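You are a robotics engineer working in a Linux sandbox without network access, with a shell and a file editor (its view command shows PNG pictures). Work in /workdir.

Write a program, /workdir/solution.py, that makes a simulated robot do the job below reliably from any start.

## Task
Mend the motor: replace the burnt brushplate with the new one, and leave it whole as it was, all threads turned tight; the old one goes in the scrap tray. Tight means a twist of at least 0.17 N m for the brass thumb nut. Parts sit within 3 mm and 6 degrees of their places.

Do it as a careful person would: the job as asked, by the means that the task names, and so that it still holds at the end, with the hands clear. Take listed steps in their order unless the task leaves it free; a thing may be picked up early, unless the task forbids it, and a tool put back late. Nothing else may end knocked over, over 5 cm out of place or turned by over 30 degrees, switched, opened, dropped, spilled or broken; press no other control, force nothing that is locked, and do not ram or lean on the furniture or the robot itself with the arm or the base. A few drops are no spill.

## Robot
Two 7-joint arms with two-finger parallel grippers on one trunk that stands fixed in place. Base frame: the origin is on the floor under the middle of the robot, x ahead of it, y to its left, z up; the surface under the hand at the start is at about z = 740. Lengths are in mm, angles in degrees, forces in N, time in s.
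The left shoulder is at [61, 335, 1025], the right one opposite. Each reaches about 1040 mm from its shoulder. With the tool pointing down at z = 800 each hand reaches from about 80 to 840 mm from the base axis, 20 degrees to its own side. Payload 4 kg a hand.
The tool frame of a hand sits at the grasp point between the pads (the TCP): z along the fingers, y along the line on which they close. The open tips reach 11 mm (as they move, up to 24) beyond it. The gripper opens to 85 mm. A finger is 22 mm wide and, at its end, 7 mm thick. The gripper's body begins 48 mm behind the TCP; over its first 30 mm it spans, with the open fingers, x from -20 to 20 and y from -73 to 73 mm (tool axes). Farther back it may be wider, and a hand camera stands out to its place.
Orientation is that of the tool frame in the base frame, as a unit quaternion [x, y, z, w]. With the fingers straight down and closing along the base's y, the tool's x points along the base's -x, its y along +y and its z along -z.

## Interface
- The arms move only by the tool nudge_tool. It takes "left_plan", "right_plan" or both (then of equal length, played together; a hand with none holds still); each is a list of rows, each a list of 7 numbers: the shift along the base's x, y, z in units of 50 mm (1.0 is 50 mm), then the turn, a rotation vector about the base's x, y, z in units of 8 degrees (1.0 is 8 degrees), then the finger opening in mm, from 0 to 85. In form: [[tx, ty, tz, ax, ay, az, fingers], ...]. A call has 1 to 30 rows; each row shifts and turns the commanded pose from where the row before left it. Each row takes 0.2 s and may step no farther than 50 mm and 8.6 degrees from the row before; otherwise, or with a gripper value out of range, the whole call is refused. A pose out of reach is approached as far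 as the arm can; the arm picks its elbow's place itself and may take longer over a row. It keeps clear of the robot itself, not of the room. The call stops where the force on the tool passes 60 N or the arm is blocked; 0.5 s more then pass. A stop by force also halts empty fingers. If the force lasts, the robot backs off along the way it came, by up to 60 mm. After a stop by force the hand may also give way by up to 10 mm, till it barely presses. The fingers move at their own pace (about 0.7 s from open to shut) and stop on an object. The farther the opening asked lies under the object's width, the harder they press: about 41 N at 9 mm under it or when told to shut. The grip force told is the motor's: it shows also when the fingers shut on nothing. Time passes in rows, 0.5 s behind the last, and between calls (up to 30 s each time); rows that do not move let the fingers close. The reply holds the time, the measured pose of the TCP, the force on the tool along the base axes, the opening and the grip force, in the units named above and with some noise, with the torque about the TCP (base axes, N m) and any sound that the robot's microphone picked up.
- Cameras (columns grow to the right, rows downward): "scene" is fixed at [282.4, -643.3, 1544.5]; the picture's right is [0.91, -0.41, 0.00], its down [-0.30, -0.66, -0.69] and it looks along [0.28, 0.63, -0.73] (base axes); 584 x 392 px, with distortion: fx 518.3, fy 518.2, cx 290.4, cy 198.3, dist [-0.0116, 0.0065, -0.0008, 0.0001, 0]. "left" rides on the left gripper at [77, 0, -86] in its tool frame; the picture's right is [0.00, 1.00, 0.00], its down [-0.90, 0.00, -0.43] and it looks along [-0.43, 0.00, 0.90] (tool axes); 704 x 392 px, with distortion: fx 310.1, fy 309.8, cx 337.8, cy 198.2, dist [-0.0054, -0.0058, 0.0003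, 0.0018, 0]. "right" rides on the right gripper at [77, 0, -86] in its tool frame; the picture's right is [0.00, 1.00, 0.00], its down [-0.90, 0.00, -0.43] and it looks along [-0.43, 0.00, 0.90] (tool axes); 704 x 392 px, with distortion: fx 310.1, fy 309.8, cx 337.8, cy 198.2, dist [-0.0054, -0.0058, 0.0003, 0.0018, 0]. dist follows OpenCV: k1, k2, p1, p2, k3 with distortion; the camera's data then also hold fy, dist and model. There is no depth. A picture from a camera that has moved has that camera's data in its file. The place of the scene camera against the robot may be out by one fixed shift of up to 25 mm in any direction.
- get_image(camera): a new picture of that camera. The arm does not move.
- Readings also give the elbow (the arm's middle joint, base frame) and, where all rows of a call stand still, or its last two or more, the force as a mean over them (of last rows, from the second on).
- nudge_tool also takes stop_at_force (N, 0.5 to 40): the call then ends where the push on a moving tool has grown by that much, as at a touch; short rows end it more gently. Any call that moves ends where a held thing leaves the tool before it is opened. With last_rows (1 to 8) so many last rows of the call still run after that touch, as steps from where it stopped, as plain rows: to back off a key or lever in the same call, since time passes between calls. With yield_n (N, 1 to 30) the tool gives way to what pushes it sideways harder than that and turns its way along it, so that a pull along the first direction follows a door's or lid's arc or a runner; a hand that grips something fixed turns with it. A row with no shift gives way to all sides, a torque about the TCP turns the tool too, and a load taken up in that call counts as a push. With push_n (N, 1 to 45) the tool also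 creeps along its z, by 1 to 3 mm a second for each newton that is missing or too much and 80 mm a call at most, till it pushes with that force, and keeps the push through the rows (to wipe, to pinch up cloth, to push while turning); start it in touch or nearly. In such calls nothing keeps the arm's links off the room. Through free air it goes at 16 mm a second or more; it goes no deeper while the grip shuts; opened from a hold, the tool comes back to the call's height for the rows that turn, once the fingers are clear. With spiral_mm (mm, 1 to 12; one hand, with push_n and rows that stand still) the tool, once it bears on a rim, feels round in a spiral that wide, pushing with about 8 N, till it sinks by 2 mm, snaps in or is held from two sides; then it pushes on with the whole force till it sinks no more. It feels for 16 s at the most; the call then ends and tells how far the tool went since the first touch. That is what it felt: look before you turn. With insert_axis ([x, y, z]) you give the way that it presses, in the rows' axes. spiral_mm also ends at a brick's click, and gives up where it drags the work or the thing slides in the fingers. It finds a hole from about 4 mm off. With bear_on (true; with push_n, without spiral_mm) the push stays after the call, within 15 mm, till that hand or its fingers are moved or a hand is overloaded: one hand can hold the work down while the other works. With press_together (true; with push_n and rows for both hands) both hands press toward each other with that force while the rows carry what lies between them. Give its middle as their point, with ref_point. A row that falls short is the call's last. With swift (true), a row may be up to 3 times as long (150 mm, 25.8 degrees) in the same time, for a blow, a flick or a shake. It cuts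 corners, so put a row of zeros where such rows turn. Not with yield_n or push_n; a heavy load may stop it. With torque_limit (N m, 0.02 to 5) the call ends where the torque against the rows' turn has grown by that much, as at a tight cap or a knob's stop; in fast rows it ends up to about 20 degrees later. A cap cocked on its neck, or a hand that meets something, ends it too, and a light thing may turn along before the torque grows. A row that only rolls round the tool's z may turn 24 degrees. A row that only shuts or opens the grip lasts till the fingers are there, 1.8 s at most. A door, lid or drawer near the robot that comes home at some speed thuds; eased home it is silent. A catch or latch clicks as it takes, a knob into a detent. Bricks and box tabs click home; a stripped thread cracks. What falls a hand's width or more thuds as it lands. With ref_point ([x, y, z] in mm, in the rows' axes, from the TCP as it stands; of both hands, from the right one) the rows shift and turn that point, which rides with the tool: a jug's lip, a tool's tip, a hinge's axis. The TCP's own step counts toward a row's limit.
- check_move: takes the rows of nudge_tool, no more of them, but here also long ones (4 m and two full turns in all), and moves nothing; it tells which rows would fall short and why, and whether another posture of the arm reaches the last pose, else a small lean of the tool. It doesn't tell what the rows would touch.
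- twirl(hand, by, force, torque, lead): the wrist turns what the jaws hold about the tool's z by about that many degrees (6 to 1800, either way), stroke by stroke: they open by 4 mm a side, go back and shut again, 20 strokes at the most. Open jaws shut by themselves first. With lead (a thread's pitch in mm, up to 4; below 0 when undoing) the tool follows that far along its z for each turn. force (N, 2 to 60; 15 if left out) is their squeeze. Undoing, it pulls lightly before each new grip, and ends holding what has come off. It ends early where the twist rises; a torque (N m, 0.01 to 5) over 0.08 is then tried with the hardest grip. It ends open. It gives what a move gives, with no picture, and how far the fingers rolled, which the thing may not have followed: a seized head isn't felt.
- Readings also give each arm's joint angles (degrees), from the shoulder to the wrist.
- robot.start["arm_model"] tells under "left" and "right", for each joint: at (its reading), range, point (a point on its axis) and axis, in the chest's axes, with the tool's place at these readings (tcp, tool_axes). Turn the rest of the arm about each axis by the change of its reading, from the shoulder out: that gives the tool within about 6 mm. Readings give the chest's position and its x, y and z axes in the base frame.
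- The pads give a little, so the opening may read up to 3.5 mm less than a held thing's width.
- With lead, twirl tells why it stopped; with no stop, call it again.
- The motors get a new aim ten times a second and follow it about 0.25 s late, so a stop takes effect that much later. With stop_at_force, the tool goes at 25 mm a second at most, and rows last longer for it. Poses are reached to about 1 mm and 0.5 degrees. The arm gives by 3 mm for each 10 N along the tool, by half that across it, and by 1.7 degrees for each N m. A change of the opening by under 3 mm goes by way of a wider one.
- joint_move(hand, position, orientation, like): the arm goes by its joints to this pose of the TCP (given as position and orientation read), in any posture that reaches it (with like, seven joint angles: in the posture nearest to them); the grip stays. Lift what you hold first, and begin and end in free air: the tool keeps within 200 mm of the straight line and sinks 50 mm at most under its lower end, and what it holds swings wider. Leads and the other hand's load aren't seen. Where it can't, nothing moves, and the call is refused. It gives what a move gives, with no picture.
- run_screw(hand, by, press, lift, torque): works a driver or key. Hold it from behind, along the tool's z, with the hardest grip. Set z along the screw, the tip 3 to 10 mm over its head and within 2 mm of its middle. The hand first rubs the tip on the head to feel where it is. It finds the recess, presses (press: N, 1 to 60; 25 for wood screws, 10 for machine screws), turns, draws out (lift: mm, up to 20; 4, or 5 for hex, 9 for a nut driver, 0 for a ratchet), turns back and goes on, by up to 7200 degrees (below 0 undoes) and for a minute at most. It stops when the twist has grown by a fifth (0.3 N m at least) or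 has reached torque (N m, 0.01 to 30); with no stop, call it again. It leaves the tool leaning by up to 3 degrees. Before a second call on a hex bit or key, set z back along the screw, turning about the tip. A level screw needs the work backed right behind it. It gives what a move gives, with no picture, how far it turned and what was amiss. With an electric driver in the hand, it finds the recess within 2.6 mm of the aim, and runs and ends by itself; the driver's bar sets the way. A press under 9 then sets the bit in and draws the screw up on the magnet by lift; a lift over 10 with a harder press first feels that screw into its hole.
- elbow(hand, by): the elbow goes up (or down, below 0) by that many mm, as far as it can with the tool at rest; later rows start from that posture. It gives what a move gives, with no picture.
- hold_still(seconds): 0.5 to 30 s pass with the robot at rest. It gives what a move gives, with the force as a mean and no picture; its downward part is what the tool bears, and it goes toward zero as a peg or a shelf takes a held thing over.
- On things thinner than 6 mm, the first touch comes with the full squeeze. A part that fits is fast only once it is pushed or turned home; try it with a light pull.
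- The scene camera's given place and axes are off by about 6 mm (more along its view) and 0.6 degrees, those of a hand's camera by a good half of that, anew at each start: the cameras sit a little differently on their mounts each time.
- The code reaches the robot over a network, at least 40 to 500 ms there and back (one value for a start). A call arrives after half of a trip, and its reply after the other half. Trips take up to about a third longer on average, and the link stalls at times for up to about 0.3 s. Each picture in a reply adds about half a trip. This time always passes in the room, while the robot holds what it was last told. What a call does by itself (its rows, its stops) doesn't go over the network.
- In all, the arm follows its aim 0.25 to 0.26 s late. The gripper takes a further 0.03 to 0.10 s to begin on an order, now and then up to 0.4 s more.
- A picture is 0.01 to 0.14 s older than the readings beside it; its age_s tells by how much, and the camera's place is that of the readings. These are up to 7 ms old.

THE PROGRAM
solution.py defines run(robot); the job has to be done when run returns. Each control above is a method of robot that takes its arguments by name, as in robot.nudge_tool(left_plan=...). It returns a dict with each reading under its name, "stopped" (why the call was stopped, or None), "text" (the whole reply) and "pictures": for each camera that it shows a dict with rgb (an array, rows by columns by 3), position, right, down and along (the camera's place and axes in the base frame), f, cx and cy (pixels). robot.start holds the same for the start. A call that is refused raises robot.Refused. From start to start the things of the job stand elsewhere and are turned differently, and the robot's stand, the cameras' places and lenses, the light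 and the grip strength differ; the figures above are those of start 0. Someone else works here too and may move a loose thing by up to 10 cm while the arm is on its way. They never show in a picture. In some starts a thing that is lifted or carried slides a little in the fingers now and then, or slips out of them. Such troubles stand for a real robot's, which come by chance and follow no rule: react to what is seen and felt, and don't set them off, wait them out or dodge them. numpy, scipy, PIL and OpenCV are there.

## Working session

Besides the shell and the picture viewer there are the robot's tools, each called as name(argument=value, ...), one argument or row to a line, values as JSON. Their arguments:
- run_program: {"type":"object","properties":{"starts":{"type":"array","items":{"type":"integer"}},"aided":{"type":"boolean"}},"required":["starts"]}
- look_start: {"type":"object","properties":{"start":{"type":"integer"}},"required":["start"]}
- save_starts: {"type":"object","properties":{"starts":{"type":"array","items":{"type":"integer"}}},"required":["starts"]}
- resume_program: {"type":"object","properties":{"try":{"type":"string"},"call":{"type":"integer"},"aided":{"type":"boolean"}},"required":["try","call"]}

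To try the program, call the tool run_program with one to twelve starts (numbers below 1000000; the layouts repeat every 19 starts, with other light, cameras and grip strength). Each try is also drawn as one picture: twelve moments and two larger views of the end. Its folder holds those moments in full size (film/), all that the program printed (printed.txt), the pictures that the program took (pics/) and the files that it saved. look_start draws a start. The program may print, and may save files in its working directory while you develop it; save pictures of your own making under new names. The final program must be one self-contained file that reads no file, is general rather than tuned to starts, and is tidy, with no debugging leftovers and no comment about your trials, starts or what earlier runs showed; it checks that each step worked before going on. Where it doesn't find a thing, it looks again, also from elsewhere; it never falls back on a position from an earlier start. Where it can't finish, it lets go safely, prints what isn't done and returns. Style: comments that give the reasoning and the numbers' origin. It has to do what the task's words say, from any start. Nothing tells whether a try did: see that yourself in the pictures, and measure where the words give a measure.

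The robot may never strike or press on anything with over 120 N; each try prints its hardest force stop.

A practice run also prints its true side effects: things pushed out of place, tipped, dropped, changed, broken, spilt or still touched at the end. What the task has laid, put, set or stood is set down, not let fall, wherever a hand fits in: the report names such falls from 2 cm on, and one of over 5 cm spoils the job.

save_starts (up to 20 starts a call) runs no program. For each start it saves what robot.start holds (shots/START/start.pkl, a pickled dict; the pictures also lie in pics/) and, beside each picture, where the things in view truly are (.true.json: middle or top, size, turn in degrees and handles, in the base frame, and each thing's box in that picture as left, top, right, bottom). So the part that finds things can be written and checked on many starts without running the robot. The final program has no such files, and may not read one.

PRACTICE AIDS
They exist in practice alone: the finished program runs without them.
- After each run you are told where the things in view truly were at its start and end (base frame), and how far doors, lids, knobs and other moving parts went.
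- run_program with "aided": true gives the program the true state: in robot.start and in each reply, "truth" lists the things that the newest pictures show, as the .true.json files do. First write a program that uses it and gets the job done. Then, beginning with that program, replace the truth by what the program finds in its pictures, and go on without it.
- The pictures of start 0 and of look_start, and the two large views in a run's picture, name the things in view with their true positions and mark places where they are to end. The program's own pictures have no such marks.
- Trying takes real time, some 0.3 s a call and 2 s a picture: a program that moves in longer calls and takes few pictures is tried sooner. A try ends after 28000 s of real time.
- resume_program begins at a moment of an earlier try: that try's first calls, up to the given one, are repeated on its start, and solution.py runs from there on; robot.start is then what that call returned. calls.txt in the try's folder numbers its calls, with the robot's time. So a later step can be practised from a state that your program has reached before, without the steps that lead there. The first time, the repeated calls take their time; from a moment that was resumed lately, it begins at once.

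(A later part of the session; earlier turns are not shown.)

run_program(
  starts=[193,201],
  aided=true,
)

```text
start 193: the program ran to its end; ended at 1055 s after 475 calls; force stops 0; side effects: none; picture: runs/050_start193/film.png
truly, at the start (base frame, mm): new brushplate middle [430.0, 82.0, 747.0], turned -2.0 degrees; motor end cover middle [585.0, -50.0, 831.0], turned -90.0 degrees; brass thumb nut middle [585.0, -12.0, 850.0], turned -90.0 degrees; brass thumb nut middle [585.0, -88.0, 850.0], turned -90.0 degrees; scrap tray top [513.0, -309.0, 744.0], turned -74.0 degrees; scrap tray middle [513.0, -309.0, 752.0], turned -74.0 degrees
truly, at the end (base frame, mm): new brushplate middle [585.0, -51.0, 822.0], turned -90.0 degrees; motor end cover middle [584.0, -50.0, 831.0], turned -90.0 degrees; brass thumb nut middle [585.0, -12.0, 850.0], turned -88.0 degrees; brass thumb nut middle [585.0, -88.0, 850.0], turned -94.0 degrees; burnt brushplate middle [515.0, -312.0, 751.0], turned -60.0 degrees; scrap tray top [513.0, -309.0, 744.0], turned -74.0 degrees; white loom lead middle [574.0, -526.0, 744.0]; scrap tray middle [513.0, -309.0, 752.0], turned -74.0 degrees
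take off the cover: right arm stopped in row 5 (right hand): the held thing left the tool
take off the insulating disc: the insulating disc has slipped out of the fingers
calls 442 pictures 52 time 992.7
AUDIT right nut turned on by 0.0
AUDIT left nut turned on by 0.0

start 201: the program ran to its end; ended at 996 s after 440 calls; force stops 0; side effects: none; picture: runs/050_start201/film.png
truly, at the start (base frame, mm): new brushplate middle [509.0, 250.0, 747.0], turned 97.0 degrees; motor end cover middle [535.0, 0.0, 831.0], turned -90.0 degrees; brass thumb nut middle [535.0, 38.0, 850.0], turned -90.0 degrees; brass thumb nut middle [535.0, -38.0, 850.0], turned -90.0 degrees; scrap tray top [617.0, -192.0, 744.0], turned -83.0 degrees; scrap tray middle [617.0, -192.0, 752.0], turned -83.0 degrees
truly, at the end (base frame, mm): motor end cover middle [535.0, 0.0, 831.0], turned -91.0 degrees; brass thumb nut middle [535.0, 38.0, 850.0], turned -120.0 degrees; brass thumb nut middle [535.0, -38.0, 850.0], turned -101.0 degrees; burnt brushplate middle [618.0, -192.0, 751.0], turned -135.0 degrees; scrap tray top [617.0, -192.0, 744.0], turned -83.0 degrees; white loom lead middle [524.0, -476.0, 744.0]; blue loom lead middle [565.0, -554.0, 744.0]; red loom lead middle [570.0, -511.0, 744.0]
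calls 408 pictures 45 time 934.9
AUDIT right nut turned on by 1.0
AUDIT left nut turned on by 1.0
```

```bash
cd /workdir && for d in $(ls -d runs/* | tail -2); do echo $d; awk '/> thread/{p=1} /> release|> run_down/{p=0} p' $d/log.txt | grep "< measure_hold\|TROUBLE\|9.0}" | sed -E 's/ +/ /g; s/\| true.*//' | cut -c1-140; done
```

```text
runs/050_start193
[232 485.0] < measure_hold held [ 0.1 0.1 21.2] [-135.2 0. -0.1] new brushplate: err [ 0.8 -0. 0.2] yaw -0.1 tilt 0.4 
[236 493.4] < measure_hold held [ 0. 0.1 21.4] [-135.2 -0.2 0.2] new brushplate: err [ 0.6 0.6 -0.4] yaw -0.6 tilt 0.2 
[257 525.9] < measure_hold held [-0.7 0.2 26.6] [104.8 0. -0.3] insulating disc: err [-0.2 0.1 -0.3] yaw 176.8 tilt 0.3 
[261 531.0] < measure_hold held [-0.4 0.1 26.3] [104.8 1.4 -0.1] insulating disc: err [-0.1 -0. 0.1] yaw 176.8 tilt 1.5 
[295 588.2] < measure_hold held [-1.5 -0.1 50.2] [85.4 0. -0.3] cover: err [-0. 0.6 -0.2] yaw -0.7 tilt 0.1 
[299 594.6] < measure_hold held [-1.7 -0. 50.3] [85.5 0. -0.6] cover: err [ 0.4 0.3 -0.9] yaw -0.4 tilt 0.2 
[320 625.4] < measure_hold held [ 0.5 0.1 36.4] [59.6 -0. 0. ] right nut: err [-0. 0.3 0.4] yaw 0.0 tilt 0.2 
[324 630.9] < measure_hold held [ 0.6 0.1 36.5] [59.6 -0.1 0.3] right nut: err [ 0.6 0.5 -0.9] yaw 0.0 tilt 0.1 
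[389 828.0] < measure_hold held [ 0.2 0.2 35.9] [60.3 0. -0.4] left nut: err [ 0.7 -0.1 -0.8] yaw 0.0 tilt 0.4 
[393 833.4] < measure_hold held [ 0.8 0. 35.3] [60.3 0.1 0.3] left nut: err [0. 0.4 0.7] yaw 0.0 tilt 0.7 
runs/050_start201
[215 469.6] < measure_hold held [ 0.3 -0.2 21.9] [-135.7 -0. -0.1] new brushplate: err [0.2 0.3 0.1] yaw 0.1 tilt 0.3 
[219 478.1] < measure_hold held [ 0.3 -0.2 21.9] [-135.7 -0.1 0.1] new brushplate: err [ 0. 0.5 -0.2] yaw 0.6 tilt 0.1 
[239 509.0] < measure_hold held [-0.4 -0.1 25.7] [104.5 -0.1 0.1] insulating disc: err [ 0.1 -0.2 0.1] yaw 0.5 tilt 0.5 
[243 515.7] < measure_hold held [-0.2 -0.2 25.8] [104.5 0.2 0.3] insulating disc: err [ 0.6 -0.2 0. ] yaw 0.4 tilt 0.3 
[263 543.0] < measure_hold held [ 0.2 -0.3 49.4] [89.5 0.2 0. ] cover: err [ 0.5 0.3 -0.6] yaw 0.1 tilt 0.3 
[267 549.4] < measure_hold held [-0.1 -0.3 49.6] [89.8 -0.4 -0.4] cover: err [ 0.9 0. -0.8] yaw 0.0 tilt 0.6 
[288 583.5] < measure_hold held [-0.9 -0.3 36.2] [-30.6 0. 0.2] right nut: err [-0.5 -0.3 -0. ] yaw 0.0 tilt 0.2 
[292 588.5] < measure_hold held [-0.8 -0.3 36.1] [-30.6 -0. 0.1] right nut: err [-0.4 0.1 -0.6] yaw 0.0 tilt 0.3 
[355 772.6] < measure_hold held [-1.1 -0.2 34.6] [ 0.1 -0.1 -0.1] left nut: err [-0.5 -0.4 0.3] yaw 0.0 tilt 0.2 
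[359 778.0] < measure_hold held [-1.2 -0.1 34.9] [ 0.1 -0.2 -0.4] left nut: err [-0.1 0.1 0.1] yaw 0.0 tilt 0.2 
```

```bash
cd /workdir && cat build.sh && ls && ./build.sh final && wc -l solution.py && awk 'length>120' solution.py | head
```

```text
#!/bin/bash
cd /workdir
cat src/head.py src/arm.py <(echo; echo) src/vision.py <(echo; echo) src/parts.py <(echo; echo) src/job.py > final.py
if [ "$1" = final ]; then cp final.py solution.py; else cat final.py src/dev.py $1 > solution.py; fi
python3 -m py_compile solution.py && wc -l solution.py
__pycache__
body.py
build.sh
ed.py
fallen.pkl
final.py
final_030.py
final_035.py
fixes.pkl
groups.pkl
lg.sh
lg2.sh
lib0.py
mont.py
nutres.pkl
ortho0.py
pics
runs
shots
solution.py
src
src_014
src_017
src_021
src_025
src_029
src_032
src_034
src_035
src_038
src_041
src_046
start0
t1.py
t10.py
t11.py
t12.py
t13.py
t14.py
t15.py
t16.py
t17.py
t18.py
t19.py
t2.py
t20.py
t21.py
t22.py
t23.py
t24.py
t25.py
t26.py
t27.py
t28.py
t29.py
t3.py
t30.py
t31.py
t32.py
t33.py
t34.py
t35.py
t36.py
t37.py
t38.py
t39.py
t4.py
t40.py
t41.py
t42.py
t43.py
t44.py
t45.py
t46.py
t47.py
t48.py
t49.py
t5.py
t50.py
t51.py
t52.py
t53.py
t54.py
t55.py
t56.py
t57.py
t58.py
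t59.py
t6.py
t60.py
t61.py
t62.py
t63.py
t64.py
t65.py
t66.py
t67.py
t68.py
t7.py
t8.py
t9.py
v
vlib.py
1840 solution.py
1840 solution.py
```

```bash
cd /workdir && sed -n 1,480p solution.py
```

```text
"""Replaces the burnt brushplate of a motor that stands on the bench.

From the top the motor holds two brass thumb nuts, the cover, an insulating disc and the
brushplate, all threaded over two studs and the shaft. One arm takes them off and sets them
on the table, lays the burnt plate in the scrap tray and builds the motor up again round the
new one. The other arm only helps with what lies out of the first one's reach.

The holes leave about a millimetre of play, less than a hand camera is off on its mount. So
the camera is first calibrated on the nuts, and each part is measured again in the fingers
before it goes down. Parts are found by fitting edge models of them to the pictures.

Each step is checked by sight or by touch, and begun again if it did not work. A part that has
been moved or has slipped out is looked for, taken as it lies and set upright again first.

Lengths are in mm, angles in degrees, forces in N; places are in the base frame.
"""
import itertools
import re

import cv2
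import numpy as np
from scipy.optimize import least_squares
from scipy.spatial.transform import Rotation


# --------------------------------------------------------------------------- arms

class Trouble(Exception):
    """A step did not work; the message says what was seen or felt."""


def wrap(angle, period=360.0):
    return (angle + period / 2) % period - period / 2


def heading(degrees):
    return np.array([np.cos(np.radians(degrees)), np.sin(np.radians(degrees)), 0.0])


def bearing(vector):
    return np.degrees(np.arctan2(vector[1], vector[0]))


def up(mm):
    return np.array([0.0, 0.0, mm])


def at_height(point, z):
    return np.array([point[0], point[1], z], float)


def flat_distance(a, b):
    return float(np.hypot(a[0] - b[0], a[1] - b[1]))


FINGERS_DOWN = Rotation.from_quat([0, 1, 0, 0])


def attitude(yaw, pitch=0.0, roll=0.0):
    """Tool orientation. At yaw 0 the camera is on the robot's side of the hand;
    a positive pitch leans the fingertips away from the camera."""
    return Rotation.from_euler('ZYX', [yaw, -pitch, roll], degrees=True) * FINGERS_DOWN


def leaning(tilt, direction):
    """The turn that tips the vertical towards a heading."""
    return Rotation.from_rotvec(tilt * heading(direction + 90), degrees=True)


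def angles_of(orientation):
    return (orientation * FINGERS_DOWN.inv()).as_euler('ZYX', degrees=True) * [1, -1, 1]


def angles_near(orientation, yaw):
    """The same with the yaw counted on through whole turns, to lie near the given one."""
    angles = angles_of(orientation)
    angles[0] = yaw + wrap(angles[0] - yaw)
    return angles


def tip_reach(opening):
    """How far the fingertips stand out beyond the TCP (felt on a flat surface)."""
    return float(np.interp(opening, [12, 25, 31, 50, 68, 85], [24.3, 23.8, 23.1, 20.9, 16.7, 10.6]))


class Arm:
    """One arm, steered by absolute poses. Rows count from the commanded pose, which each move
    misses by a new small error. Correcting a single miss would only carry it into the next
    move, so the commanded pose is tracked here and drawn towards the readings by degrees."""

    WRIST = 309.5       # wrist centre behind the TCP (arm model)
    SPAN = 728.0        # shoulder to wrist centre: 735 at full stretch, less a margin
    FOLDED = 260.0      # the same with the elbow bent to its end, plus a margin
    POSTURE = (14, 12, -25, 80, 5, 89, 145)     # elbow up, forearm inwards, fingers down
    FAST_MISS, SLOW_MISS = 1.4, 0.4     # scatter of the readings after a free and a feeling move

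    def __init__(self, robot, name):
        self.robot, self.name = robot, name
        self.side = 1 if name == 'left' else -1
        self.shoulder = np.array([60.0, 335.0 * self.side, 1025.0])
        self.reply = robot.start
        self.opening = 85.0
        self.aim, self.doubt = self.position, self.FAST_MISS ** 2
        self.angles = angles_near(self.orientation, self.wound_yaw())
        self.model, self.stuck = robot.start['arm_model'][name], False
        self.shifts, self.mount_fix, self.calibrated = [], np.zeros(6), False
        self.load = None        # the part between the fingers

    def read(self, key):
        return np.array(self.reply[f'{self.name}_{key}'], float)

    @property
    def position(self):
        return self.read('position')

    @property
    def orientation(self):
        return Rotation.from_quat(self.read('orientation'))

    @property
    def gap(self):
        return float(self.read('finger_gap'))

    @property
    def yaw(self):
        return self.angles[0]

    def carried(self, part):
        """The pose of the held part."""
        return Pose(self.position, self.orientation) * part.held

    def spare_reach(self, point, angles=(0.0,)):
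        wrist = point - self.WRIST * attitude(*angles).apply([0, 0, 1])
        return self.SPAN - np.linalg.norm(wrist - self.shoulder)

    def within_reach(self, point):
        """The point, drawn in towards the shoulder as far as an upright hand needs it."""
        rise = point[2] + self.WRIST - self.shoulder[2]
        most = np.sqrt(self.SPAN ** 2 - rise ** 2)
        out = np.array(point, float) - at_height(self.shoulder, point[2])
        return point - out * max(0.0, 1 - most / np.linalg.norm(out))

    def wound_yaw(self):
        """The hand's yaw as the last joint tells it, which reads about 170 at the arm's bearing."""
        return bearing(self.aim - self.shoulder) + self.side * (170 - self.read('joint angles')[6])

    def yaw_range(self, point):
        """Yaws that keep the last joint inside its +-175 degrees; the elbow gives way near the ends."""
        ends = bearing(point - self.shoulder) + self.side * np.array([6.0, 328.0])
        return ends.min(), ends.max()

    def unwound(self, yaw, point):
        """The same heading as a yaw inside the wrist's range, or None."""
        low, high = self.yaw_range(point)
        yaw = low + (yaw - low) % 360
        return yaw if yaw <= high else None

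    def easy_yaw(self, point):
        """The yaw nearest to 'camera towards the robot' that the wrist allows."""
        return float(np.clip(0.0, *self.yaw_range(point)))

    def adopt_reading(self):
        self.aim, self.angles, self.doubt = self.position, angles_near(self.orientation, self.yaw), 1.0

    def track(self, scatter):
        """A Kalman step; `doubt` is the variance of the tracked pose, and grows with each move."""
        self.doubt += 0.15 ** 2
        gain = self.doubt / (self.doubt + scatter ** 2)
        self.aim, self.doubt = self.aim + gain * (self.position - self.aim), self.doubt * (1 - gain)

    def plan(self, poses):
        """The rows that go through these (position, angles, opening) poses."""
        rows = []
        for (p0, a0, _), (p1, a1, opening) in zip([(self.aim, self.angles, None)] + poses, poses):
            turn = (attitude(*a1) * attitude(*a0).inv()).as_rotvec(degrees=True)
            rows.append([float(x) for x in (*np.round((p1 - p0) / 50, 9), *np.round(turn / 8, 9), opening)])
        return {self.name + '_plan': rows}

    def play(self, poses, **options):
        """Goes through the poses, one a row. Returns why it stopped early, or None."""
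        for first in range(0, len(poses), 30):
            batch = poses[first:first + 30]
            path = [(self.aim, self.angles, self.opening)] + batch
            self.reply = self.robot.nudge_tool(**self.plan(batch), **options)
            stopped = self.reply['stopped']
            row = re.search(r'row (\d+)', stopped or '')
            last = min(int(row.group(1)), len(batch)) if row else len(batch)
            self.aim, self.angles, self.opening = path[last]
            if not stopped:
                continue
            # The reply tells where the commanded pose is left: on the row's line, or at the reading.
            step = self.aim - path[last - 1][0]
            if "row's line" in stopped and step.any():
                self.aim = self.aim + step * ((self.position - self.aim) @ step) / (step @ step)
            else:
                self.adopt_reading()
            return stopped.split(';')[0]
        return None

    def line(self, to=None, yaw=None, pitch=0.0, roll=0.0, opening=None, step=45.0):
        """Poses of a straight move; without a yaw the orientation stays."""
        to = self.aim if to is None else np.array(to, float)
        angles = self.angles if yaw is None else np.array([yaw, pitch, roll], float)
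        count = int(np.ceil(max(1.0, np.linalg.norm(to - self.aim) / step,
                                np.abs(angles - self.angles).sum() / 8.4)))
        return [(self.aim + (to - self.aim) * k, self.angles + (angles - self.angles) * k,
                 self.opening if opening is None else opening) for k in np.arange(1, count + 1) / count]

    def can_go(self, points, angles):
        poses = [(point, angles, self.opening) for point in points]
        return 'fall short' not in self.robot.check_move(**self.plan(poses))['text']

    def go(self, to=None, yaw=None, pitch=0.0, roll=0.0, opening=None, step=45.0):
        """A move through free air, checked against the readings."""
        poses = self.line(to, yaw, pitch, roll, opening, step)
        goal, angles, opening = poses[-1]
        for _ in range(3):
            stopped = self.play(poses + poses[-1:])
            if stopped:
                raise Trouble(f'{self.name} arm {stopped}')
            askew = np.degrees((self.orientation * attitude(*angles).inv()).magnitude())
            if np.linalg.norm(self.position - goal) < 5 * self.FAST_MISS and askew < 2:
                self.track(self.FAST_MISS)
                return
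            self.rest(2)
            self.adopt_reading()
            if np.linalg.norm(self.read('wrist_force')) > 10:
                raise Trouble(f'{self.name} arm meets something at {np.round(self.position)}')
            poses = self.line(goal, *angles, opening, step)
        self.stuck = True
        raise Trouble(f'{self.name} arm does not reach {np.round(goal)}')

    def is_contorted(self):
        """With the shoulder turned over backwards, the first joint runs into its end on the way
        inwards. After leaning, the wrist may come back flipped: the last joint is then half a turn out."""
        first, second = self.read('joint angles')[:2]
        return self.stuck or abs(first) > 100 or second < -5 or abs(self.yaw - self.wound_yaw()) > 60

    def tool_at(self, joints):
        """The tool's pose at these joint angles, by the arm model."""
        model = self.model
        tool = Pose(model['tcp'], Rotation.from_matrix(np.transpose(model['tool_axes'])))
        for point, axis, change in list(zip(model['point'], model['axis'], joints - model['at']))[::-1]:
            turn = Rotation.from_rotvec(np.multiply(axis, change), degrees=True)
            tool = Pose(point - turn.apply(point), turn) * tool
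        return Pose(self.reply['chest position'], Rotation.from_matrix(np.transpose(self.reply['chest axes']))) * tool

    def unwind(self):
        """Goes into the usual posture. A flipped wrist follows the upper joints, and turns over
        while it is nearly straight. The steps are small, since wide swings would be refused."""
        now, usual = self.read('joint angles'), self.POSTURE
        turn_over = [[*usual[:4], *now[4:]], [*usual[:4], now[4], -10, now[6]], [*usual[:5], 10, usual[6]]]
        way = np.array([now, *(turn_over if now[5] < 0 else []), usual])
        for a, b in zip(way, way[1:]):
            for joints in np.linspace(a, b, int(np.abs(b - a).max() / 45) + 2)[1:]:
                tool = self.tool_at(joints)
                self.reply = self.robot.joint_move(hand=self.name, position=tool.origin.tolist(),
                                                   orientation=tool.turn.as_quat().tolist(), like=joints.tolist())
                self.adopt_reading()
        self.angles, self.stuck = angles_near(self.orientation, self.wound_yaw()), False

    def rest(self, rows=2, opening=None):
        """Stands still; the reply's force is then a mean."""
        self.play([(self.aim, self.angles, self.opening if opening is None else opening)] * rows)

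    def feel(self, to, force, step=2.0):
        """A slow straight move that ends at a touch. Tells whether there was one."""
        stopped = self.play(self.line(to, step=step), stop_at_force=force)
        if stopped and 'force' not in stopped:
            raise Trouble(f'{self.name} arm {stopped}')
        if np.linalg.norm(self.read('wrist_force')) < 2.5:      # more would bend the arm
            self.track(self.SLOW_MISS)
        return bool(stopped)

    def twirl(self, by, torque):
        """Turns a nut with the hardest grip, and ends open. Tells whether the torque was reached."""
        self.reply = self.robot.twirl(hand=self.name, by=by, force=40, torque=torque, lead=float(np.sign(by)) * PITCH)
        self.adopt_reading()
        self.opening = self.gap
        return 'rose to the torque' in self.reply['text']

    def shift_of(self, picture):
        """What takes a picture's given place into the frame of the arm's readings: one fixed shift
        along the base's axes and one along the camera's own. Each picture measures their sum anew."""
        axes, sums = zip(*self.shifts)
        both = np.linalg.lstsq(np.vstack([np.hstack([np.eye(3), a.T]) for a in axes]), np.ravel(sums), rcond=0.02)[0]
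        return both[:3] + both[3:] @ camera_axes(picture)

    def view(self, picture):
        """A picture of this hand's camera, in the frame of the arm's readings."""
        self.shifts.append((camera_axes(picture), self.position - tool_by_camera(picture).origin))
        return View(picture, self.gap, self.shift_of(picture), self.mount_fix)

    def look(self):
        return self.view(self.robot.get_image(camera=self.name)['pictures'][self.name])

    def calibrate(self, views, sightings, marks, pose):
        """Fits the camera's mount to the pixels at which the same marks, of a part at a known
        height, were seen with the hand at several yaws. Returns the part's pose."""
        views = [View(view.source, None, self.shift_of(view.source)) for view in views]
        # The mount is good to about 3 mm and 0.4 degrees, a mark to about 0.2 pixels.
        prior = 0.2 / np.array([3, 3, 5, 0.4, 0.4, 0.4])

        def misfit(x):
            place = pose.nudged([x[6], x[7], 0, 0, 0, x[8]])
            for view in views:
                view.correct(x[:6])
            gaps = [view.project(place(marks)) - pixels for view, pixels in zip(views, sightings)]
            return np.concatenate([x[:6] * prior, np.ravel(gaps)])

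        best = least_squares(misfit, least_squares(misfit, np.zeros(9)).x, loss='soft_l1', f_scale=0.5)
        if np.percentile(np.abs(best.fun[6:]), 80) > 1.0:
            raise Trouble(f'the pictures of the {self.name} camera disagree')
        self.mount_fix, self.calibrated = best.x[:6], True
        return pose.nudged([best.x[6], best.x[7], 0, 0, 0, best.x[8]])


# ------------------------------------------------------------------------- vision

LEVEL, UPSIDE_DOWN = Rotation.identity(), Rotation.from_euler('y', 180, degrees=True)


class Pose:
    """A frame: a part's has its origin in the middle of its underside."""

    def __init__(self, origin, turn=None, yaw=0.0):
        self.origin = np.array(origin, float)
        self.turn = Rotation.from_euler('z', yaw, degrees=True) if turn is None else turn

    def __call__(self, points):
        return self.turn.apply(points) + self.origin

    def __mul__(self, other):
        return Pose(self(other.origin), self.turn * other.turn)

    def inverse(self):
        return Pose(-self.turn.inv().apply(self.origin), self.turn.inv())

    def nudged(self, step):
        """Shifted (mm) and turned about its origin (degrees), along the base's axes."""
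        return Pose(self.origin + step[:3], Rotation.from_rotvec(step[3:], degrees=True) * self.turn)

    @property
    def axis(self):
        return self.turn.apply([0, 0, 1])

    @property
    def tilt(self):
        return float(np.degrees(np.arccos(np.clip(self.axis[2], -1, 1))))

    @property
    def yaw(self):
        return float(wrap(bearing(self.turn.apply([0, 1, 0])) - 90))


class Shape:
    """A part as the edges that it shows: upright cylinders (x, y, radius, bottom, top),
    which also hide what is behind them, holes (x, y, radius, z) and straight lines."""

    def __init__(self, drums, holes=(), lines=()):
        self.drums, self.holes, self.lines = list(drums), list(holes), list(lines)
        self.radius = max(np.hypot(x, y) + r for x, y, r, _, _ in self.drums)
        self.height = max([drum[4] for drum in self.drums] + [end[2] for line in self.lines for end in line])

    def edges(self, eye):
        """Points and directions of the edges that an eye (in the part's frame) can see."""
        points, directions = [], []
        circles = self.holes + [(x, y, r, z) for x, y, r, *ends in self.drums for z in ends]
        for x, y, r, z in circles:
            a = np.linspace(0, 2 * np.pi, int(20 + 1.6 * r), endpoint=False)
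            points.append(np.column_stack([x + r * np.cos(a), y + r * np.sin(a), z + 0 * a]))
            directions.append(np.column_stack([-np.sin(a), np.cos(a), 0 * a]))
        lines = list(self.lines)
        for x, y, r, bottom, top in self.drums:
            aside = np.degrees(np.arccos(min(1.0, r / flat_distance(eye, (x, y)))))
            for sign in (-1, 1):
                limb = r * heading(bearing(eye - [x, y, 0]) + sign * aside) + [x, y, 0]
                lines.append((limb + up(bottom), limb + up(top)))
        for a, b in np.array(lines, float):
            count = int(np.linalg.norm(b - a) / 2.5)
            points.append(a + np.outer((np.arange(count) + 0.5) / max(count, 1), b - a))
            directions.append(np.tile((b - a) / np.linalg.norm(b - a), (count, 1)))
        points, directions = np.vstack(points), np.vstack(directions)
        seen = ~self.hides(points, eye)
        return points[seen], directions[seen]

    def hides(self, points, eye, margin=-0.3):
        """Which points have one of the cylinders between them and the eye."""
        hidden = np.zeros(len(points), bool)
        ray = eye - points
        rise = np.where(np.abs(ray[:, 2]) < 1e-6, 1e-6, ray[:, 2])
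        for x, y, r, bottom, top in self.drums:
            ends = np.sort([(z - points[:, 2]) / rise for z in (bottom - margin, top + margin)], axis=0)
            first, last = np.clip(ends, 0, 1)
            out = points[:, :2] - [x, y]
            nearest = np.clip(-(out * ray[:, :2]).sum(1) / (ray[:, :2] ** 2).sum(1), first, last)
            hidden |= (last > first) & (np.hypot(*(out + nearest[:, None] * ray[:, :2]).T) < r + margin)
        return hidden


def best_fit(fits):
    """Of (pose, support) pairs, the one with the most support."""
    return max(fits, key=lambda found: found[1], default=(None, 0.0))


def sample(image, pixels):
    pixels = pixels.astype(np.float32)
    return cv2.remap(image, pixels[..., 0], pixels[..., 1], cv2.INTER_LINEAR)


def camera_axes(picture):
    return np.array([picture[key] for key in ('right', 'down', 'along')], float)


def tool_by_camera(picture):
    """The tool frame that a hand camera's given place implies (mount data from the manual)."""
    axes = np.array([[0, -0.903, -0.43], [1, 0, 0], [0, -0.43, 0.903]]) @ camera_axes(picture)
    return Pose(picture['position'] - np.array([77, 0, -86]) @ axes, Rotation.from_matrix(axes.T))


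class View:
    """A picture with its camera. For a hand camera, `gap` is the finger opening, `shift` takes
    the given place into the frame of the arm's readings, and `fix` corrects the mount: place
    (mm) and axes (degrees), along the camera's own axes."""

    def __init__(self, picture, gap=None, shift=np.zeros(3), fix=np.zeros(6)):
        self.source, self.picture = picture, dict(picture, position=picture['position'] + shift)
        self.given = camera_axes(picture)
        self.correct(fix)
        rgb = np.asarray(picture['rgb'], np.float32)
        # The grey table fills most of the upper half: it gives the white balance.
        upper = rgb[:len(rgb) * 3 // 5].reshape(-1, 3)
        upper = upper[upper.sum(1) >= np.percentile(upper.sum(1), 40)]
        self.colour = cv2.GaussianBlur(rgb / np.median(upper, axis=0), (0, 0), 0.7)
        self.slopes = [cv2.Sobel(self.colour, cv2.CV_32F, dx, 1 - dx, scale=1 / 8) for dx in (1, 0)]
        self.usable = np.zeros(rgb.shape[:2], np.uint8)
        self.usable[3:-3, 3:-3] = 1
        if gap is not None:
            self.blank_fingers(gap)

    def correct(self, fix):
        self.eye = self.picture['position'] + fix[:3] @ self.given
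        self.axes = Rotation.from_rotvec(fix[3:], degrees=True).as_matrix() @ self.given

    def project(self, points):
        p = self.picture
        q = (points - self.eye) @ self.axes.T
        depth = np.maximum(q[..., 2], 1.0)
        x, y = np.clip(q[..., 0] / depth, -2, 2), np.clip(q[..., 1] / depth, -2, 2)
        k1, k2, p1, p2, k3 = p.get('dist', np.zeros(5))
        r2 = x * x + y * y
        radial = 1 + r2 * (k1 + r2 * (k2 + r2 * k3))
        u = x * radial + 2 * p1 * x * y + p2 * (r2 + 2 * x * x)
        v = y * radial + 2 * p2 * x * y + p1 * (r2 + 2 * y * y)
        return np.stack([p['f'] * u + p['cx'], p.get('fy', p['f']) * v + p['cy']], axis=-1)

    def blank_fingers(self, gap):
        """Each finger is a pad (22 mm wide, 7 thick) on a linkage that widens upwards."""
        self.tool = tool_by_camera(self.picture)
        tip, inner = tip_reach(gap), gap / 2
        pad = [(x, y, z) for x in (-11.5, 11.5) for y, z in
               ((inner, tip), (inner + 8, tip), (inner, tip - 60), (inner + 16, tip - 20), (inner + 16, tip - 60))]
        link = [(x, y, z) for x in (-16, 16) for y, z in
                ((inner + 3, tip - 38), (inner + 27, tip - 40), (inner + 3, -60), (70, -48), (70, -70))]
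        for side in (-1, 1):
            for corners in (pad, link):
                pixels = self.project(self.tool(np.array(corners) * [1, side, 1]))
                hull = cv2.convexHull(np.round(pixels).astype(np.int32))
                cv2.fillConvexPoly(self.usable, hull, 0)
                cv2.polylines(self.usable, [hull], True, 0, 5)

    def shows(self, pixels):
        return sample(self.usable, pixels) > 0

    def outline(self, shape, pose, others=()):
        """A shape's visible edge points: in its own frame, as pixels, and their normals."""
        points, directions = shape.edges(pose.inverse()(self.eye))
        pixels = self.project(pose(points))
        along = self.project(pose(points + 0.1 * directions)) - pixels
        normals = along[:, ::-1] * [1, -1] / np.maximum(np.hypot(*along.T), 1e-9)[:, None]
```

```bash
cd /workdir && sed -n 480,900p solution.py
```

```text
        normals = along[:, ::-1] * [1, -1] / np.maximum(np.hypot(*along.T), 1e-9)[:, None]
        seen = self.shows(pixels[None])[0]
        for other, place in others:
            back = place.inverse()
            seen &= ~other.hides(back(pose(points)), back(self.eye), margin=1.0)
        return points[seen], pixels[seen], normals[seen]

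    def colours(self, points):
        """Colours at the points that the picture shows."""
        pixels = self.project(np.reshape(points, (1, -1, 3)))
        return sample(self.colour, pixels)[self.shows(pixels)]

    def plan(self, centre, span, cell=1.0, lean=LEVEL):
        """A square of a plane through `centre`: its points, their colours, and which show."""
        steps = np.arange(-span, span + cell / 2, cell)
        points = np.stack(np.meshgrid(steps, steps, indexing='ij'), -1) @ lean.as_matrix().T[:2] + centre
        pixels = self.project(points)
        return points, sample(self.colour, pixels), self.shows(pixels)

    def snap(self, pixels, normals, reach):
        """For each point the offset along its normal to the best edge, and its weight."""
        offsets = np.arange(-reach - 1, reach + 1.01, 0.5)
        sx, sy = (sample(slope, pixels[:, None] + offsets[:, None] * normals[:, None]) for slope in self.slopes)
        across = ((sx * normals[:, :1, None] + sy * normals[:, 1:, None]) ** 2).mean(-1)
        square = (across / ((sx * sx + sy * sy).mean(-1) + 1e-12))[:, 1:-1]    # 1 where the edge runs as expected
        before, here, after = np.sqrt([across[:, :-2], across[:, 1:-1], across[:, 2:]])
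        merit = np.sqrt(here) * square * ((here >= before) & (here > after)) * np.exp(-(offsets[1:-1] / reach) ** 2)
        best = np.arange(len(pixels)), merit.argmax(1)
        bend = np.minimum(before[best] - 2 * here[best] + after[best], -1e-9)
        offset = offsets[1:-1][best[1]] + np.clip(0.25 * (before[best] - after[best]) / bend, -0.5, 0.5)
        clear = np.clip((here[best] - FAINT) / (CLEAR - FAINT), 0, 1)
        return offset, (merit[best] > 0) * clear * np.clip((square[best] - 0.6) / 0.3, 0, 1)

    def matches(self, shape, pose, others=()):
        """For each visible edge point, from 0 to 1, how clearly an edge shows within a pixel of it."""
        points, pixels, normals = self.outline(shape, pose, others)
        if len(points) < 25:
            return np.zeros(25)
        offset, weight = self.snap(pixels, normals, 2)
        return np.sqrt(weight) * (np.abs(offset) < 1.0)

    def fit(self, shape, pose, slack, others=(), reaches=(5, 3, 2, 2)):
        """The fitted pose and its support: the share of its edge points that were found."""
        pose = fit_edges([self], shape, pose, slack, others, reaches)
        return pose, float(self.matches(shape, pose, others).mean())

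    def ring_scores(self, centre, span, radius, cell, lean):
        """The points of a plane near `centre`, and how well a circle of this radius shows round each."""
        points, colour, shown = self.plan(centre, span + radius + 3 * cell, cell, lean)
        colour = cv2.GaussianBlur(colour, (0, 0), 0.8)
        gx, gy = np.gradient(colour, axis=(0, 1))
        xx, yy, xy = (gx * gx).mean(-1), (gy * gy).mean(-1), (gx * gy).mean(-1)
        scale = cv2.erode(shown.astype(np.uint8), np.ones((5, 5))) / (xx + yy + (2 * FAINT) ** 2)
        x, y = np.mgrid[(slice(-int(radius / cell) - 3, int(radius / cell) + 4),) * 2]
        ring, twice = np.exp(-(np.hypot(x, y) - radius / cell) ** 2 / 1.5), 2 * np.arctan2(y, x)
        return points, (cv2.filter2D(((xx - yy) * scale).astype(np.float32), -1, ring * np.cos(twice))
                        + cv2.filter2D((2 * xy * scale).astype(np.float32), -1, ring * np.sin(twice))) / ring.sum()

    def patches(self, centre, span, tint, least, cell=2.0, bridge=3):
        """Points of each patch of a colour, of at least that many square mm, on a level plane.
        Gaps of less than `bridge` cells count as part of it."""
        points, colour, shown = self.plan(centre, span, cell)
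        mask = (has_tint(colour, tint) & shown).astype(np.uint8)
        mask = cv2.morphologyEx(mask, cv2.MORPH_CLOSE, np.ones((bridge, bridge)))
        count, labels, stats, _ = cv2.connectedComponentsWithStats(mask)
        return [points[labels == k] for k in range(1, count) if stats[k, cv2.CC_STAT_AREA] * cell ** 2 >= least]


def find_circles(views, centre, span, radius, count=6, cell=1.0, lean=LEVEL):
    """(middle, score) of the circles of this radius that show best on a plane, near `centre`."""
    points, scores = zip(*(view.ring_scores(centre, span, radius, cell, lean) for view in views))
    # A view counts the less, the more nearly edge-on it sees the plane.
    facing = [max(0.01, lean.apply(up(1)) @ (view.eye - centre) / np.linalg.norm(view.eye - centre)) for view in views]
    points, score = points[0], np.average(scores, axis=0, weights=np.square(facing))
    peaks = ((score == cv2.dilate(score, np.ones((7, 7)))) & (score > 0.15)
             & (np.linalg.norm(points - centre, axis=-1) <= span))
    return sorted(zip(points[peaks], score[peaks]), key=lambda peak: -peak[1])[:count]


def fit_edges(views, shape, pose, slack, others, reaches):
    """Moves a pose till the shape's edges lie on the pictures'. `slack` tells how far it is likely
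    to be off: x, y, z in mm, then the turns about them in degrees. In each round the edges are
    looked for up to one of the `reaches` (pixels) away. `others` are shapes that may hide it."""
    slack, step = np.array(slack, float), np.zeros(6)
    for reach in reaches:
        stiffness, pull = np.eye(6), -step
        for view in views:
            points, pixels, normals = view.outline(shape, pose.nudged(step * slack), others)
            if len(points) < 25:
                continue
            offset, weight = view.snap(pixels, normals, reach)
            # Points far from their edge may have caught another one, so they count less.
            weight = np.sqrt(weight / (1 + (offset / (0.3 * reach)) ** 2))
            moved = [view.project(pose.nudged((step + 0.01 * k) * slack)(points)) - pixels for k in np.eye(6)]
            slopes = (np.array(moved) * normals).sum(-1).T * weight[:, None] / 0.01
            stiffness, pull = stiffness + slopes.T @ slopes, pull + slopes.T @ (offset * weight)
        step = step + np.linalg.solve(stiffness, pull)
    return pose.nudged(step * slack)


FAINT, CLEAR = 0.006, 0.035     # colour slopes (table greys a pixel) of its mottling and of a clear edge

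# Ranges of red/green, blue/green and brightness, the table being (1, 1, 1).
TINTS = {'red': ((2.1, 99), (0.55, 1.6), (0.15, 9)), 'orange': ((1.42, 2.1), (0, 0.82), (0.2, 9)),
         'brass': ((1.02, 1.47), (0, 0.66), (0.12, 9)), 'blue': ((0, 0.82), (1.14, 9), (0.12, 9)),
         'cream': ((0.95, 1.15), (0.78, 1.02), (0.95, 9)), 'grey': ((0.85, 1.15), (0.86, 1.22), (0.4, 9)),
         'black': ((0.7, 1.5), (0.6, 1.4), (0, 0.48)), 'glare': ((0.8, 1.3), (0, 1.2), (1.15, 9)),
         'pink': ((1.28, 99), (0.76, 1.6), (0.15, 9)), 'red brass': ((1.02, 99), (0, 0.52), (0.12, 9))}


def has_tint(colour, tint):
    green = np.maximum(colour[..., 1], 1e-3)
    measures = colour[..., 0] / green, colour[..., 2] / green, colour.mean(-1)
    return np.all([(low <= m) & (m <= high) for m, (low, high) in zip(measures, TINTS[tint])], axis=0)


# -------------------------------------------------------------------------- parts
# Sizes were measured in the hand camera's pictures and by touch. Each part's own frame is
# as it sits in the motor: the studs on y, the plate's red block on -x.

STUDS = (-38.0, 38.0)
BOSS_TOP, NUT_TOP = 110.6, 123.0        # over the table
PITCH, THREAD = 1.0, 6.0                # a nut has six turns to go


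def rectangle(direction, inner, outer, half_width, z):
    out, side = heading(direction), half_width * heading(direction + 90)
    corners = [r * out + s * side + up(z) for r, s in ((inner, -1), (outer, -1), (outer, 1), (inner, 1))]
    return list(zip(corners, corners[1:] + corners[:1]))


def ring_points(radius, z):
    return np.array([radius * heading(a) + up(z) for a in range(0, 360, 15)])


NUT = Shape([(0, 0, 7.0, 1.2, 15), (0, 0, 12.2, 15, 26)], [(0, 0, 3.18, 26), (0, 0, 3.18, 0)])
COVER = Shape([(0, 0, 50.45, 0, 24.7), (0, 0, 17.7, 24.7, 38.6)],
              [(0, y, 3.5, 24.7) for y in STUDS] + [(0, 0, 47.4, 0)])
DISC = Shape([(0, 0, 31, 0, 1.4), (0, 0, 9.9, 1.4, 10)], [(0, 0, 5.8, 10), (0, 0, 5.6, 0)])
PLATE = Shape([(0, 0, 44.2, 0, 3.0)],
              [(0, y, radius, z) for y, radius in zip((0, *STUDS), (15, 3.4, 3.4)) for z in (0, 3.0)],
              [line for a in (45, 135, 225, 315) for line in rectangle(a, 17.9, 33.7, 5.95, 15.2)]
              + rectangle(180, 31.9, 41.7, 7.75, 12.1))
BODY = Shape([(0, 0, 50, 0, 72)])


class Part:
    """What all loose parts share. The class attributes of each kind are:
    rim (radius and height of its plainest circle), face (points of its main colour), tints,
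    width (between the pads), opening (to get round it), hold (TCP over its underside),
    grips (yaws of the hand against its own), seat (its underside over the table, in the
    motor), entry (how far over its seat it meets the studs or the shaft), yaw_slack (0 if
    it is round) and least_support (the share of its edges that a true find shows)."""

    def __init__(self, name, pose, home=None):
        self.name, self.pose, self.home = name, pose, home
        self.held = None        # its pose in the tool frame while it is held
        self.lost = False       # if so, its pose is only where to begin looking
        self.fell = False       # it slipped out or was knocked, and has not been set down since

    @property
    def clearance(self):
        """How far the open hand draws back from the grip to be 6 mm clear of it."""
        return self.shape.height + tip_reach(self.opening) + 6 - self.hold

    def coloured(self, view, pose):
        colours = view.colours(pose(self.face))
        return len(colours) >= 8 and np.any([has_tint(colours, tint) for tint in self.tints], axis=0).mean() > 0.45

    def guesses(self, view, origin):
        """Poses at this place, with the yaws that the picture suggests."""
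        return [Pose(origin, yaw=self.pose.yaw)]

    def settle(self, view, guess, others):
        """Fits a guess that rests on its level. A camera may be off by 10 mm along its view, so
        the height is left free, and then put right along the line of sight."""
        pose, support = view.fit(self.shape, guess, [3, 3, 2, 0, 0, 10 if guess.tilt else self.yaw_slack], others)
        sunk, ray = guess.origin[2] - pose.origin[2], pose(up(self.rim[1])) - view.eye
        return pose.nudged([*ray * sunk / ray[2], 0, 0, 0]), support - 0.01 * abs(sunk)

    def search(self, view, near, span, others=()):
        """(pose, support) of each such part that rests on the level of `near`, within `span` of it."""
        radius, z = self.rim
        finds = []
        for centre, _ in find_circles([view], near + up(z), span, radius):
            if not self.coloured(view, Pose(centre - up(z))):
                continue
            level = best_fit(self.settle(view, guess, others) for guess in self.guesses(view, centre - up(z)))
            # It may lean on something, but only a clearly better fit tells so.
            pose, support = view.fit(self.shape, level[0], [3, 3, 3, 8, 8, self.yaw_slack], others, (7, 5, 3, 2, 2))
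            finds.append((pose, support - 0.1) if pose.tilt > 4 and support - 0.1 > level[1] else level)
        return [found for found in finds if found[1] >= self.least_support]

    def seated(self, view):
        """Its home pose if the picture shows it sitting there, else None."""
        pose, support = view.fit(self.shape, self.home, [2, 2, 3, 0, 0, 0], reaches=(3, 2, 2))
        shift = pose.origin - self.home.origin
        sits = support > 0.45 and np.hypot(*shift[:2]) < 2.0 and abs(shift[2]) < 2.0
        return self.home if sits and self.coloured(view, self.home) else None

    def is_home(self):
        askew = self.yaw_slack and abs(wrap(self.pose.yaw - self.home.yaw)) > 6
        return np.linalg.norm(self.pose.origin - self.home.origin) < 2.5 and self.pose.tilt < 4 and not askew


class Nut(Part):
    shape, rim, face, tints = NUT, (12.25, 26), ring_points(8, 26), ('brass', 'glare')
    width, opening, hold, grips = 24.5, 38.0, 36.0, range(0, 360, 30)
    seat, entry, yaw_slack, least_support = 97.0, 10.0, 0, 0.5
    head = up(20.5)     # the middle of its knurled head
    # How it can come to rest after a fall, as tilt and height of its origin: on the edges of
    # both shank and head, on the head's side, or upside down.
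    fallen = ((70.5, 6.6), (90.0, 12.2), (180.0, 26.0))

    def fit_fallen(self, view, patch, others):
        """The fallen pose for a brass patch. Its edges are dull, so its silhouette counts as much."""
        middle = patch.mean(0)
        around, _, shown = view.plan(middle, 40)
        around, ray = around[shown], view.eye - middle

        def covered(pose, points):
            return points[NUT.hides(pose.inverse()(points), pose.inverse()(view.eye), margin=0.0)]

        def overlap(pose):
            both = len(covered(pose, patch))
            return both / (len(covered(pose, around)) + len(patch) - both)

        guesses = []
        for tilt, z in self.fallen:
            for yaw in range(0, 360, 12 if tilt < 180 else 360):
                turn = Rotation.from_euler('ZY', [yaw, tilt], degrees=True)
                pose = Pose(at_height(middle + ray * 11 / ray[2] - turn.apply(up(17)), middle[2] + z), turn)
                guesses.append(Pose(pose.origin + middle - np.vstack([covered(pose, around), middle]).mean(0), turn))
        fits = [self.settle(view, guess, others) for guess in sorted(guesses, key=overlap)[-5:]]
        return best_fit((pose, (support + overlap(pose)) / 2) for pose, support in fits)

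    def search(self, view, near, span, others=()):
        # Streaks of glare, up to 8 mm wide, cross a lying nut, but a brush holder may be as near
        # to it. In the tray it mirrors the red.
        patches = [patch for tint, bridge in (('brass', 9), ('brass', 3), ('red brass', 9))
                   for patch in view.patches(near, span + 40, tint, 250, cell=1.0, bridge=bridge)]
        fallen = [self.fit_fallen(view, patch, others) for patch in patches if np.ptp(patch, axis=0).max() < 70]
        return super().search(view, near, span, others) + [found for found in fallen if found[1] > 0.58]

    @property
    def raised(self):
        return self.pose.origin[2] - self.home.origin[2]

    def put_on_stud(self, raised):
        self.pose = Pose(self.home(up(np.clip(raised, 0, THREAD))))

    def on_stud(self):
        aside = flat_distance(self.pose.origin, self.home.origin)
        return aside < 4 and self.raised < THREAD + 2 and self.pose.tilt < 10


class Flat(Part):
    """The parts that are threaded on. One that falls across the motor's edge may come to rest
    leaning or upside down. `any_grips` lists the yaws that hold it at all. `underside` gives
    width, opening and hold for a grip from below, and that grip's distance from the axis."""

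    any_grips = range(0, 360, 15)

    def tumbled(self, views, planes, span, others):
        """(pose, merit) of the part either way up, its rim within 30 mm of one of the planes and
        within `span` of that plane's origin. The merit counts the edge points that are found against
        those that are not, so the side that explains more wins; a true find has 0.6 to 2."""
        radius, z = self.rim

        def merit(pose):
            return np.mean([(view.matches(self.shape, pose, others) - 0.3).sum() for view in views]) / (2 * radius)

        def fitted(pose, yaw_slack):
            pose = fit_edges(views, self.shape, pose, [5, 5, 8, 12, 12, yaw_slack], others, (7, 5, 3, 2, 2))
            return pose, merit(pose)

        rims = [(Pose(centre, plane.turn), score) for plane in planes for height in range(-30, 31, 6)
                for centre, score in find_circles(views, plane(up(height)), span, radius, 3, 2.0, plane.turn)]
        rims = (rim for rim, _ in sorted(rims, key=lambda found: -found[1])
                if any(self.coloured(view, rim * Pose(up(-z))) for view in views))
        rims, finds = list(itertools.islice(rims, 12)), []
        for side in (Pose(up(-z)), Pose(up(0), UPSIDE_DOWN)):
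            pose = best_fit(fitted(rim * side, 0) for rim in rims)[0]
            if pose:
                pose = max((pose * Pose(up(0), yaw=yaw) for yaw in range(0, 360, 4)), key=merit)
                # The cover's inner and outer rims can be taken for each other, at another height.
                finds += [fitted(pose.nudged([0, 0, rise, 0, 0, 0]), self.yaw_slack) for rise in (-5, 0, 5)]
        return best_fit(finds)


class Underside(Part):
    """A flat part that lies on its face, as a thing to be gripped `offset` mm from its axis.
    Its frame is that of the grip, with z up."""

    grips = any_grips = (0, 180)

    def __init__(self, part, turn):
        self.width, self.opening, self.hold, offset = part.underside
        self.shape, self.seat, self.entry = part.shape, part.seat, part.entry
        self.frame = Pose(up(part.shape.height), UPSIDE_DOWN) * Pose(offset * heading(turn + 90), yaw=turn)
        super().__init__(part.name, part.pose * self.frame)
        self.fell = True


class Cover(Flat):
    shape, rim, face, tints = COVER, (50.45, 24.7), ring_points(30, 24.7), ('grey',)
    # Held by the boss, the fingers square to the studs: both holes then stay in view.
    width, opening, hold, grips = 36.0, 54.0, 49.0, (-90, 90)
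    seat, entry, yaw_slack, least_support = 72.0, 14.0, 4, 0.45
    underside = 4.5, 26.0, 49.0, 48.5       # by the wall of the cup

    def guesses(self, view, origin):
        """The two holes are the darkest places on their circle."""
        yaws = self.pose.yaw + np.arange(-90, 90, 1.5)
        holes = np.array([[origin + y * heading(a + 90) + up(24.7) for y in STUDS] for a in yaws])
        pixels = view.project(holes)
        dark = np.where(view.shows(pixels), sample(view.colour, pixels).mean(-1), 0.8).sum(1)
        return [Pose(origin, yaw=yaws[cv2.blur(dark[:, None], (1, 3)).argmin()])]

    def tumbled(self, views, planes, span, others):
        """It looks the same after half a turn, so it is taken to have turned the shorter way."""
        pose, merit = super().tumbled(views, planes, span, others)
        ways = [pose * Pose(up(0), yaw=turn) for turn in (0, 180) if pose]
        return min(ways, key=lambda way: (way.turn * self.pose.turn.inv()).magnitude(), default=None), merit


class Disc(Flat):
    shape, rim, face, tints = DISC, (31.0, 1.4), ring_points(22, 1.4), ('cream',)
    # Held by the hub where that is narrowest, so that it does not roll between the pads.
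    width, opening, hold, grips = 19.5, 36.0, 26.5, (-75, 105)
    seat, entry, yaw_slack, least_support = 90.0, 17.0, 0, 0.5
    underside = 62.0, 78.0, 20.8, 0.0       # across the rim


class Plate(Flat):
    shape, rim, face, tints = PLATE, (44.2, 3.0), ring_points(40.5, 3.0), ('orange',)
    # Held by the outer faces of two opposite brush holders.
    width, opening, hold, grips = 68.0, 80.0, 21.2, (-135, -45, 45, 135)
    seat, entry, yaw_slack, least_support = 75.0, 32.0, 5, 0.45
    any_grips = grips
    underside = 34.0, 47.6, 29.0, 27.2      # one finger in the middle hole, between two brushes

    def guesses(self, view, origin):
        """The red block is the reddest place on its circle."""
        yaws = np.arange(0, 360, 3.0)
        block = np.array([[origin - 36 * heading(a + b) + up(12) for b in (-9, -3, 3, 9)] for a in yaws])
        red, green, blue = np.moveaxis(sample(view.colour, view.project(block)), -1, 0)
        redness = np.minimum(red / np.maximum(green, 0.02), 2.6) * (blue > 0.7 * green)
        return [Pose(origin, yaw=yaws[redness.sum(1).argmax()] + turn) for turn in (-5, 0, 5)]

    def marked(self, view, pose):
        """Whether the red block shows where this pose has it."""
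        return has_tint(view.colours(pose(ring_points(2.5, 12) - [36, 0, 0])), 'pink').sum() > 12

    def seated(self, view):
        return super().seated(view) if self.marked(view, self.home) else None


class BurntPlate(Plate):
    """Black on the black motor, it shows there by little but its red block."""
    tints, least_support = ('black',), 0.25

    def search(self, view, near, span, others=()):
        return [(pose, support) for pose, support in super().search(view, near, span, others)
                if support > 0.7 or self.marked(view, pose)]

    def seated(self, view):
        ways = (self.home * Pose([0, 0, 0], yaw=turn) for turn in (0, 180))
        return next((way for way in ways if self.coloured(view, way) and self.marked(view, way)), None)


# ---------------------------------------------------------------------------- job

TRAVEL = 170.0      # TCP over the table: any held part then passes 6 mm or more over the motor
TRAY_FLOOR, TRAY_TOP, TRAY_HALF = 4.0, 25.0, 70.0
LEAFLET = 120.0     # the leaflet stands at least this far behind the motor's middle, and leans back
# The bare motor as upright blocks (x, y, half length, half width, corner radius, top): its
# body, the studs with the shaft, the base and the bracket behind.
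MOTOR_BLOCKS = ((0, 0, 0, 0, 50, 88), (0, 0, 0, 38, 4, 108), (12, 0, 63, 70, 0, 7), (57, 0, 8, 62, 0, 68))
FOUND = 0.5         # the merit of a fallen part's fit: the motor's own rims reach 0.4, a part 0.6 or more
FALLEN = 35.0       # a nut tilted by more has tipped over: it does so from 19 degrees on


class Job:
    def __init__(self, robot):
        self.robot = robot
        self.arms = [Arm(robot, 'left'), Arm(robot, 'right')]
        self.table = 740.0      # as the task gives it; a touch on the motor refines it
        self.views = [arm.view(robot.start['pictures'][arm.name]) for arm in self.arms]
        self.scene = View(robot.start['pictures']['scene'])
        self.active = self.worker = self.motor = self.tray = None
        self.parts, self.bad_spots, self.bad_grips = [], [], []

    # ---- getting about

    def use(self, arm):
        """Only one arm is over the work at a time; the other waits high at its own side."""
        self.stand_back(self.other(arm))
        self.active = arm
        return arm

    def other(self, arm):
        return self.arms[arm is self.arms[0]]

    def aside(self, arm):
        return np.array([300.0, 500.0 * arm.side, self.table + 330])

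    def stand_back(self, arm):
        if np.linalg.norm(arm.aim - self.aside(arm)) > 10:
            self.travel(arm, self.aside(arm), arm.easy_yaw(self.aside(arm)), 85.0)

    def rise(self, arm):
        """Up to travel height, ending upright and in the usual posture."""
        if not arm.stuck and (arm.aim[2] < self.table + TRAVEL - 2 or np.abs(arm.angles[1:]).max() > 5):
            arm.go(arm.within_reach(at_height(arm.aim, max(arm.aim[2], self.table + TRAVEL))), arm.yaw, step=30)
        if arm.is_contorted():
            # A move by the joints swings wide, so it has to begin above the leaflet's top.
            for number in range(4):
                arm.adopt_reading()
                # If it does not get straight up, it has more freedom out at its own side.
                outwards = number and arm.aim[2] > self.table + TRAVEL - 10
```

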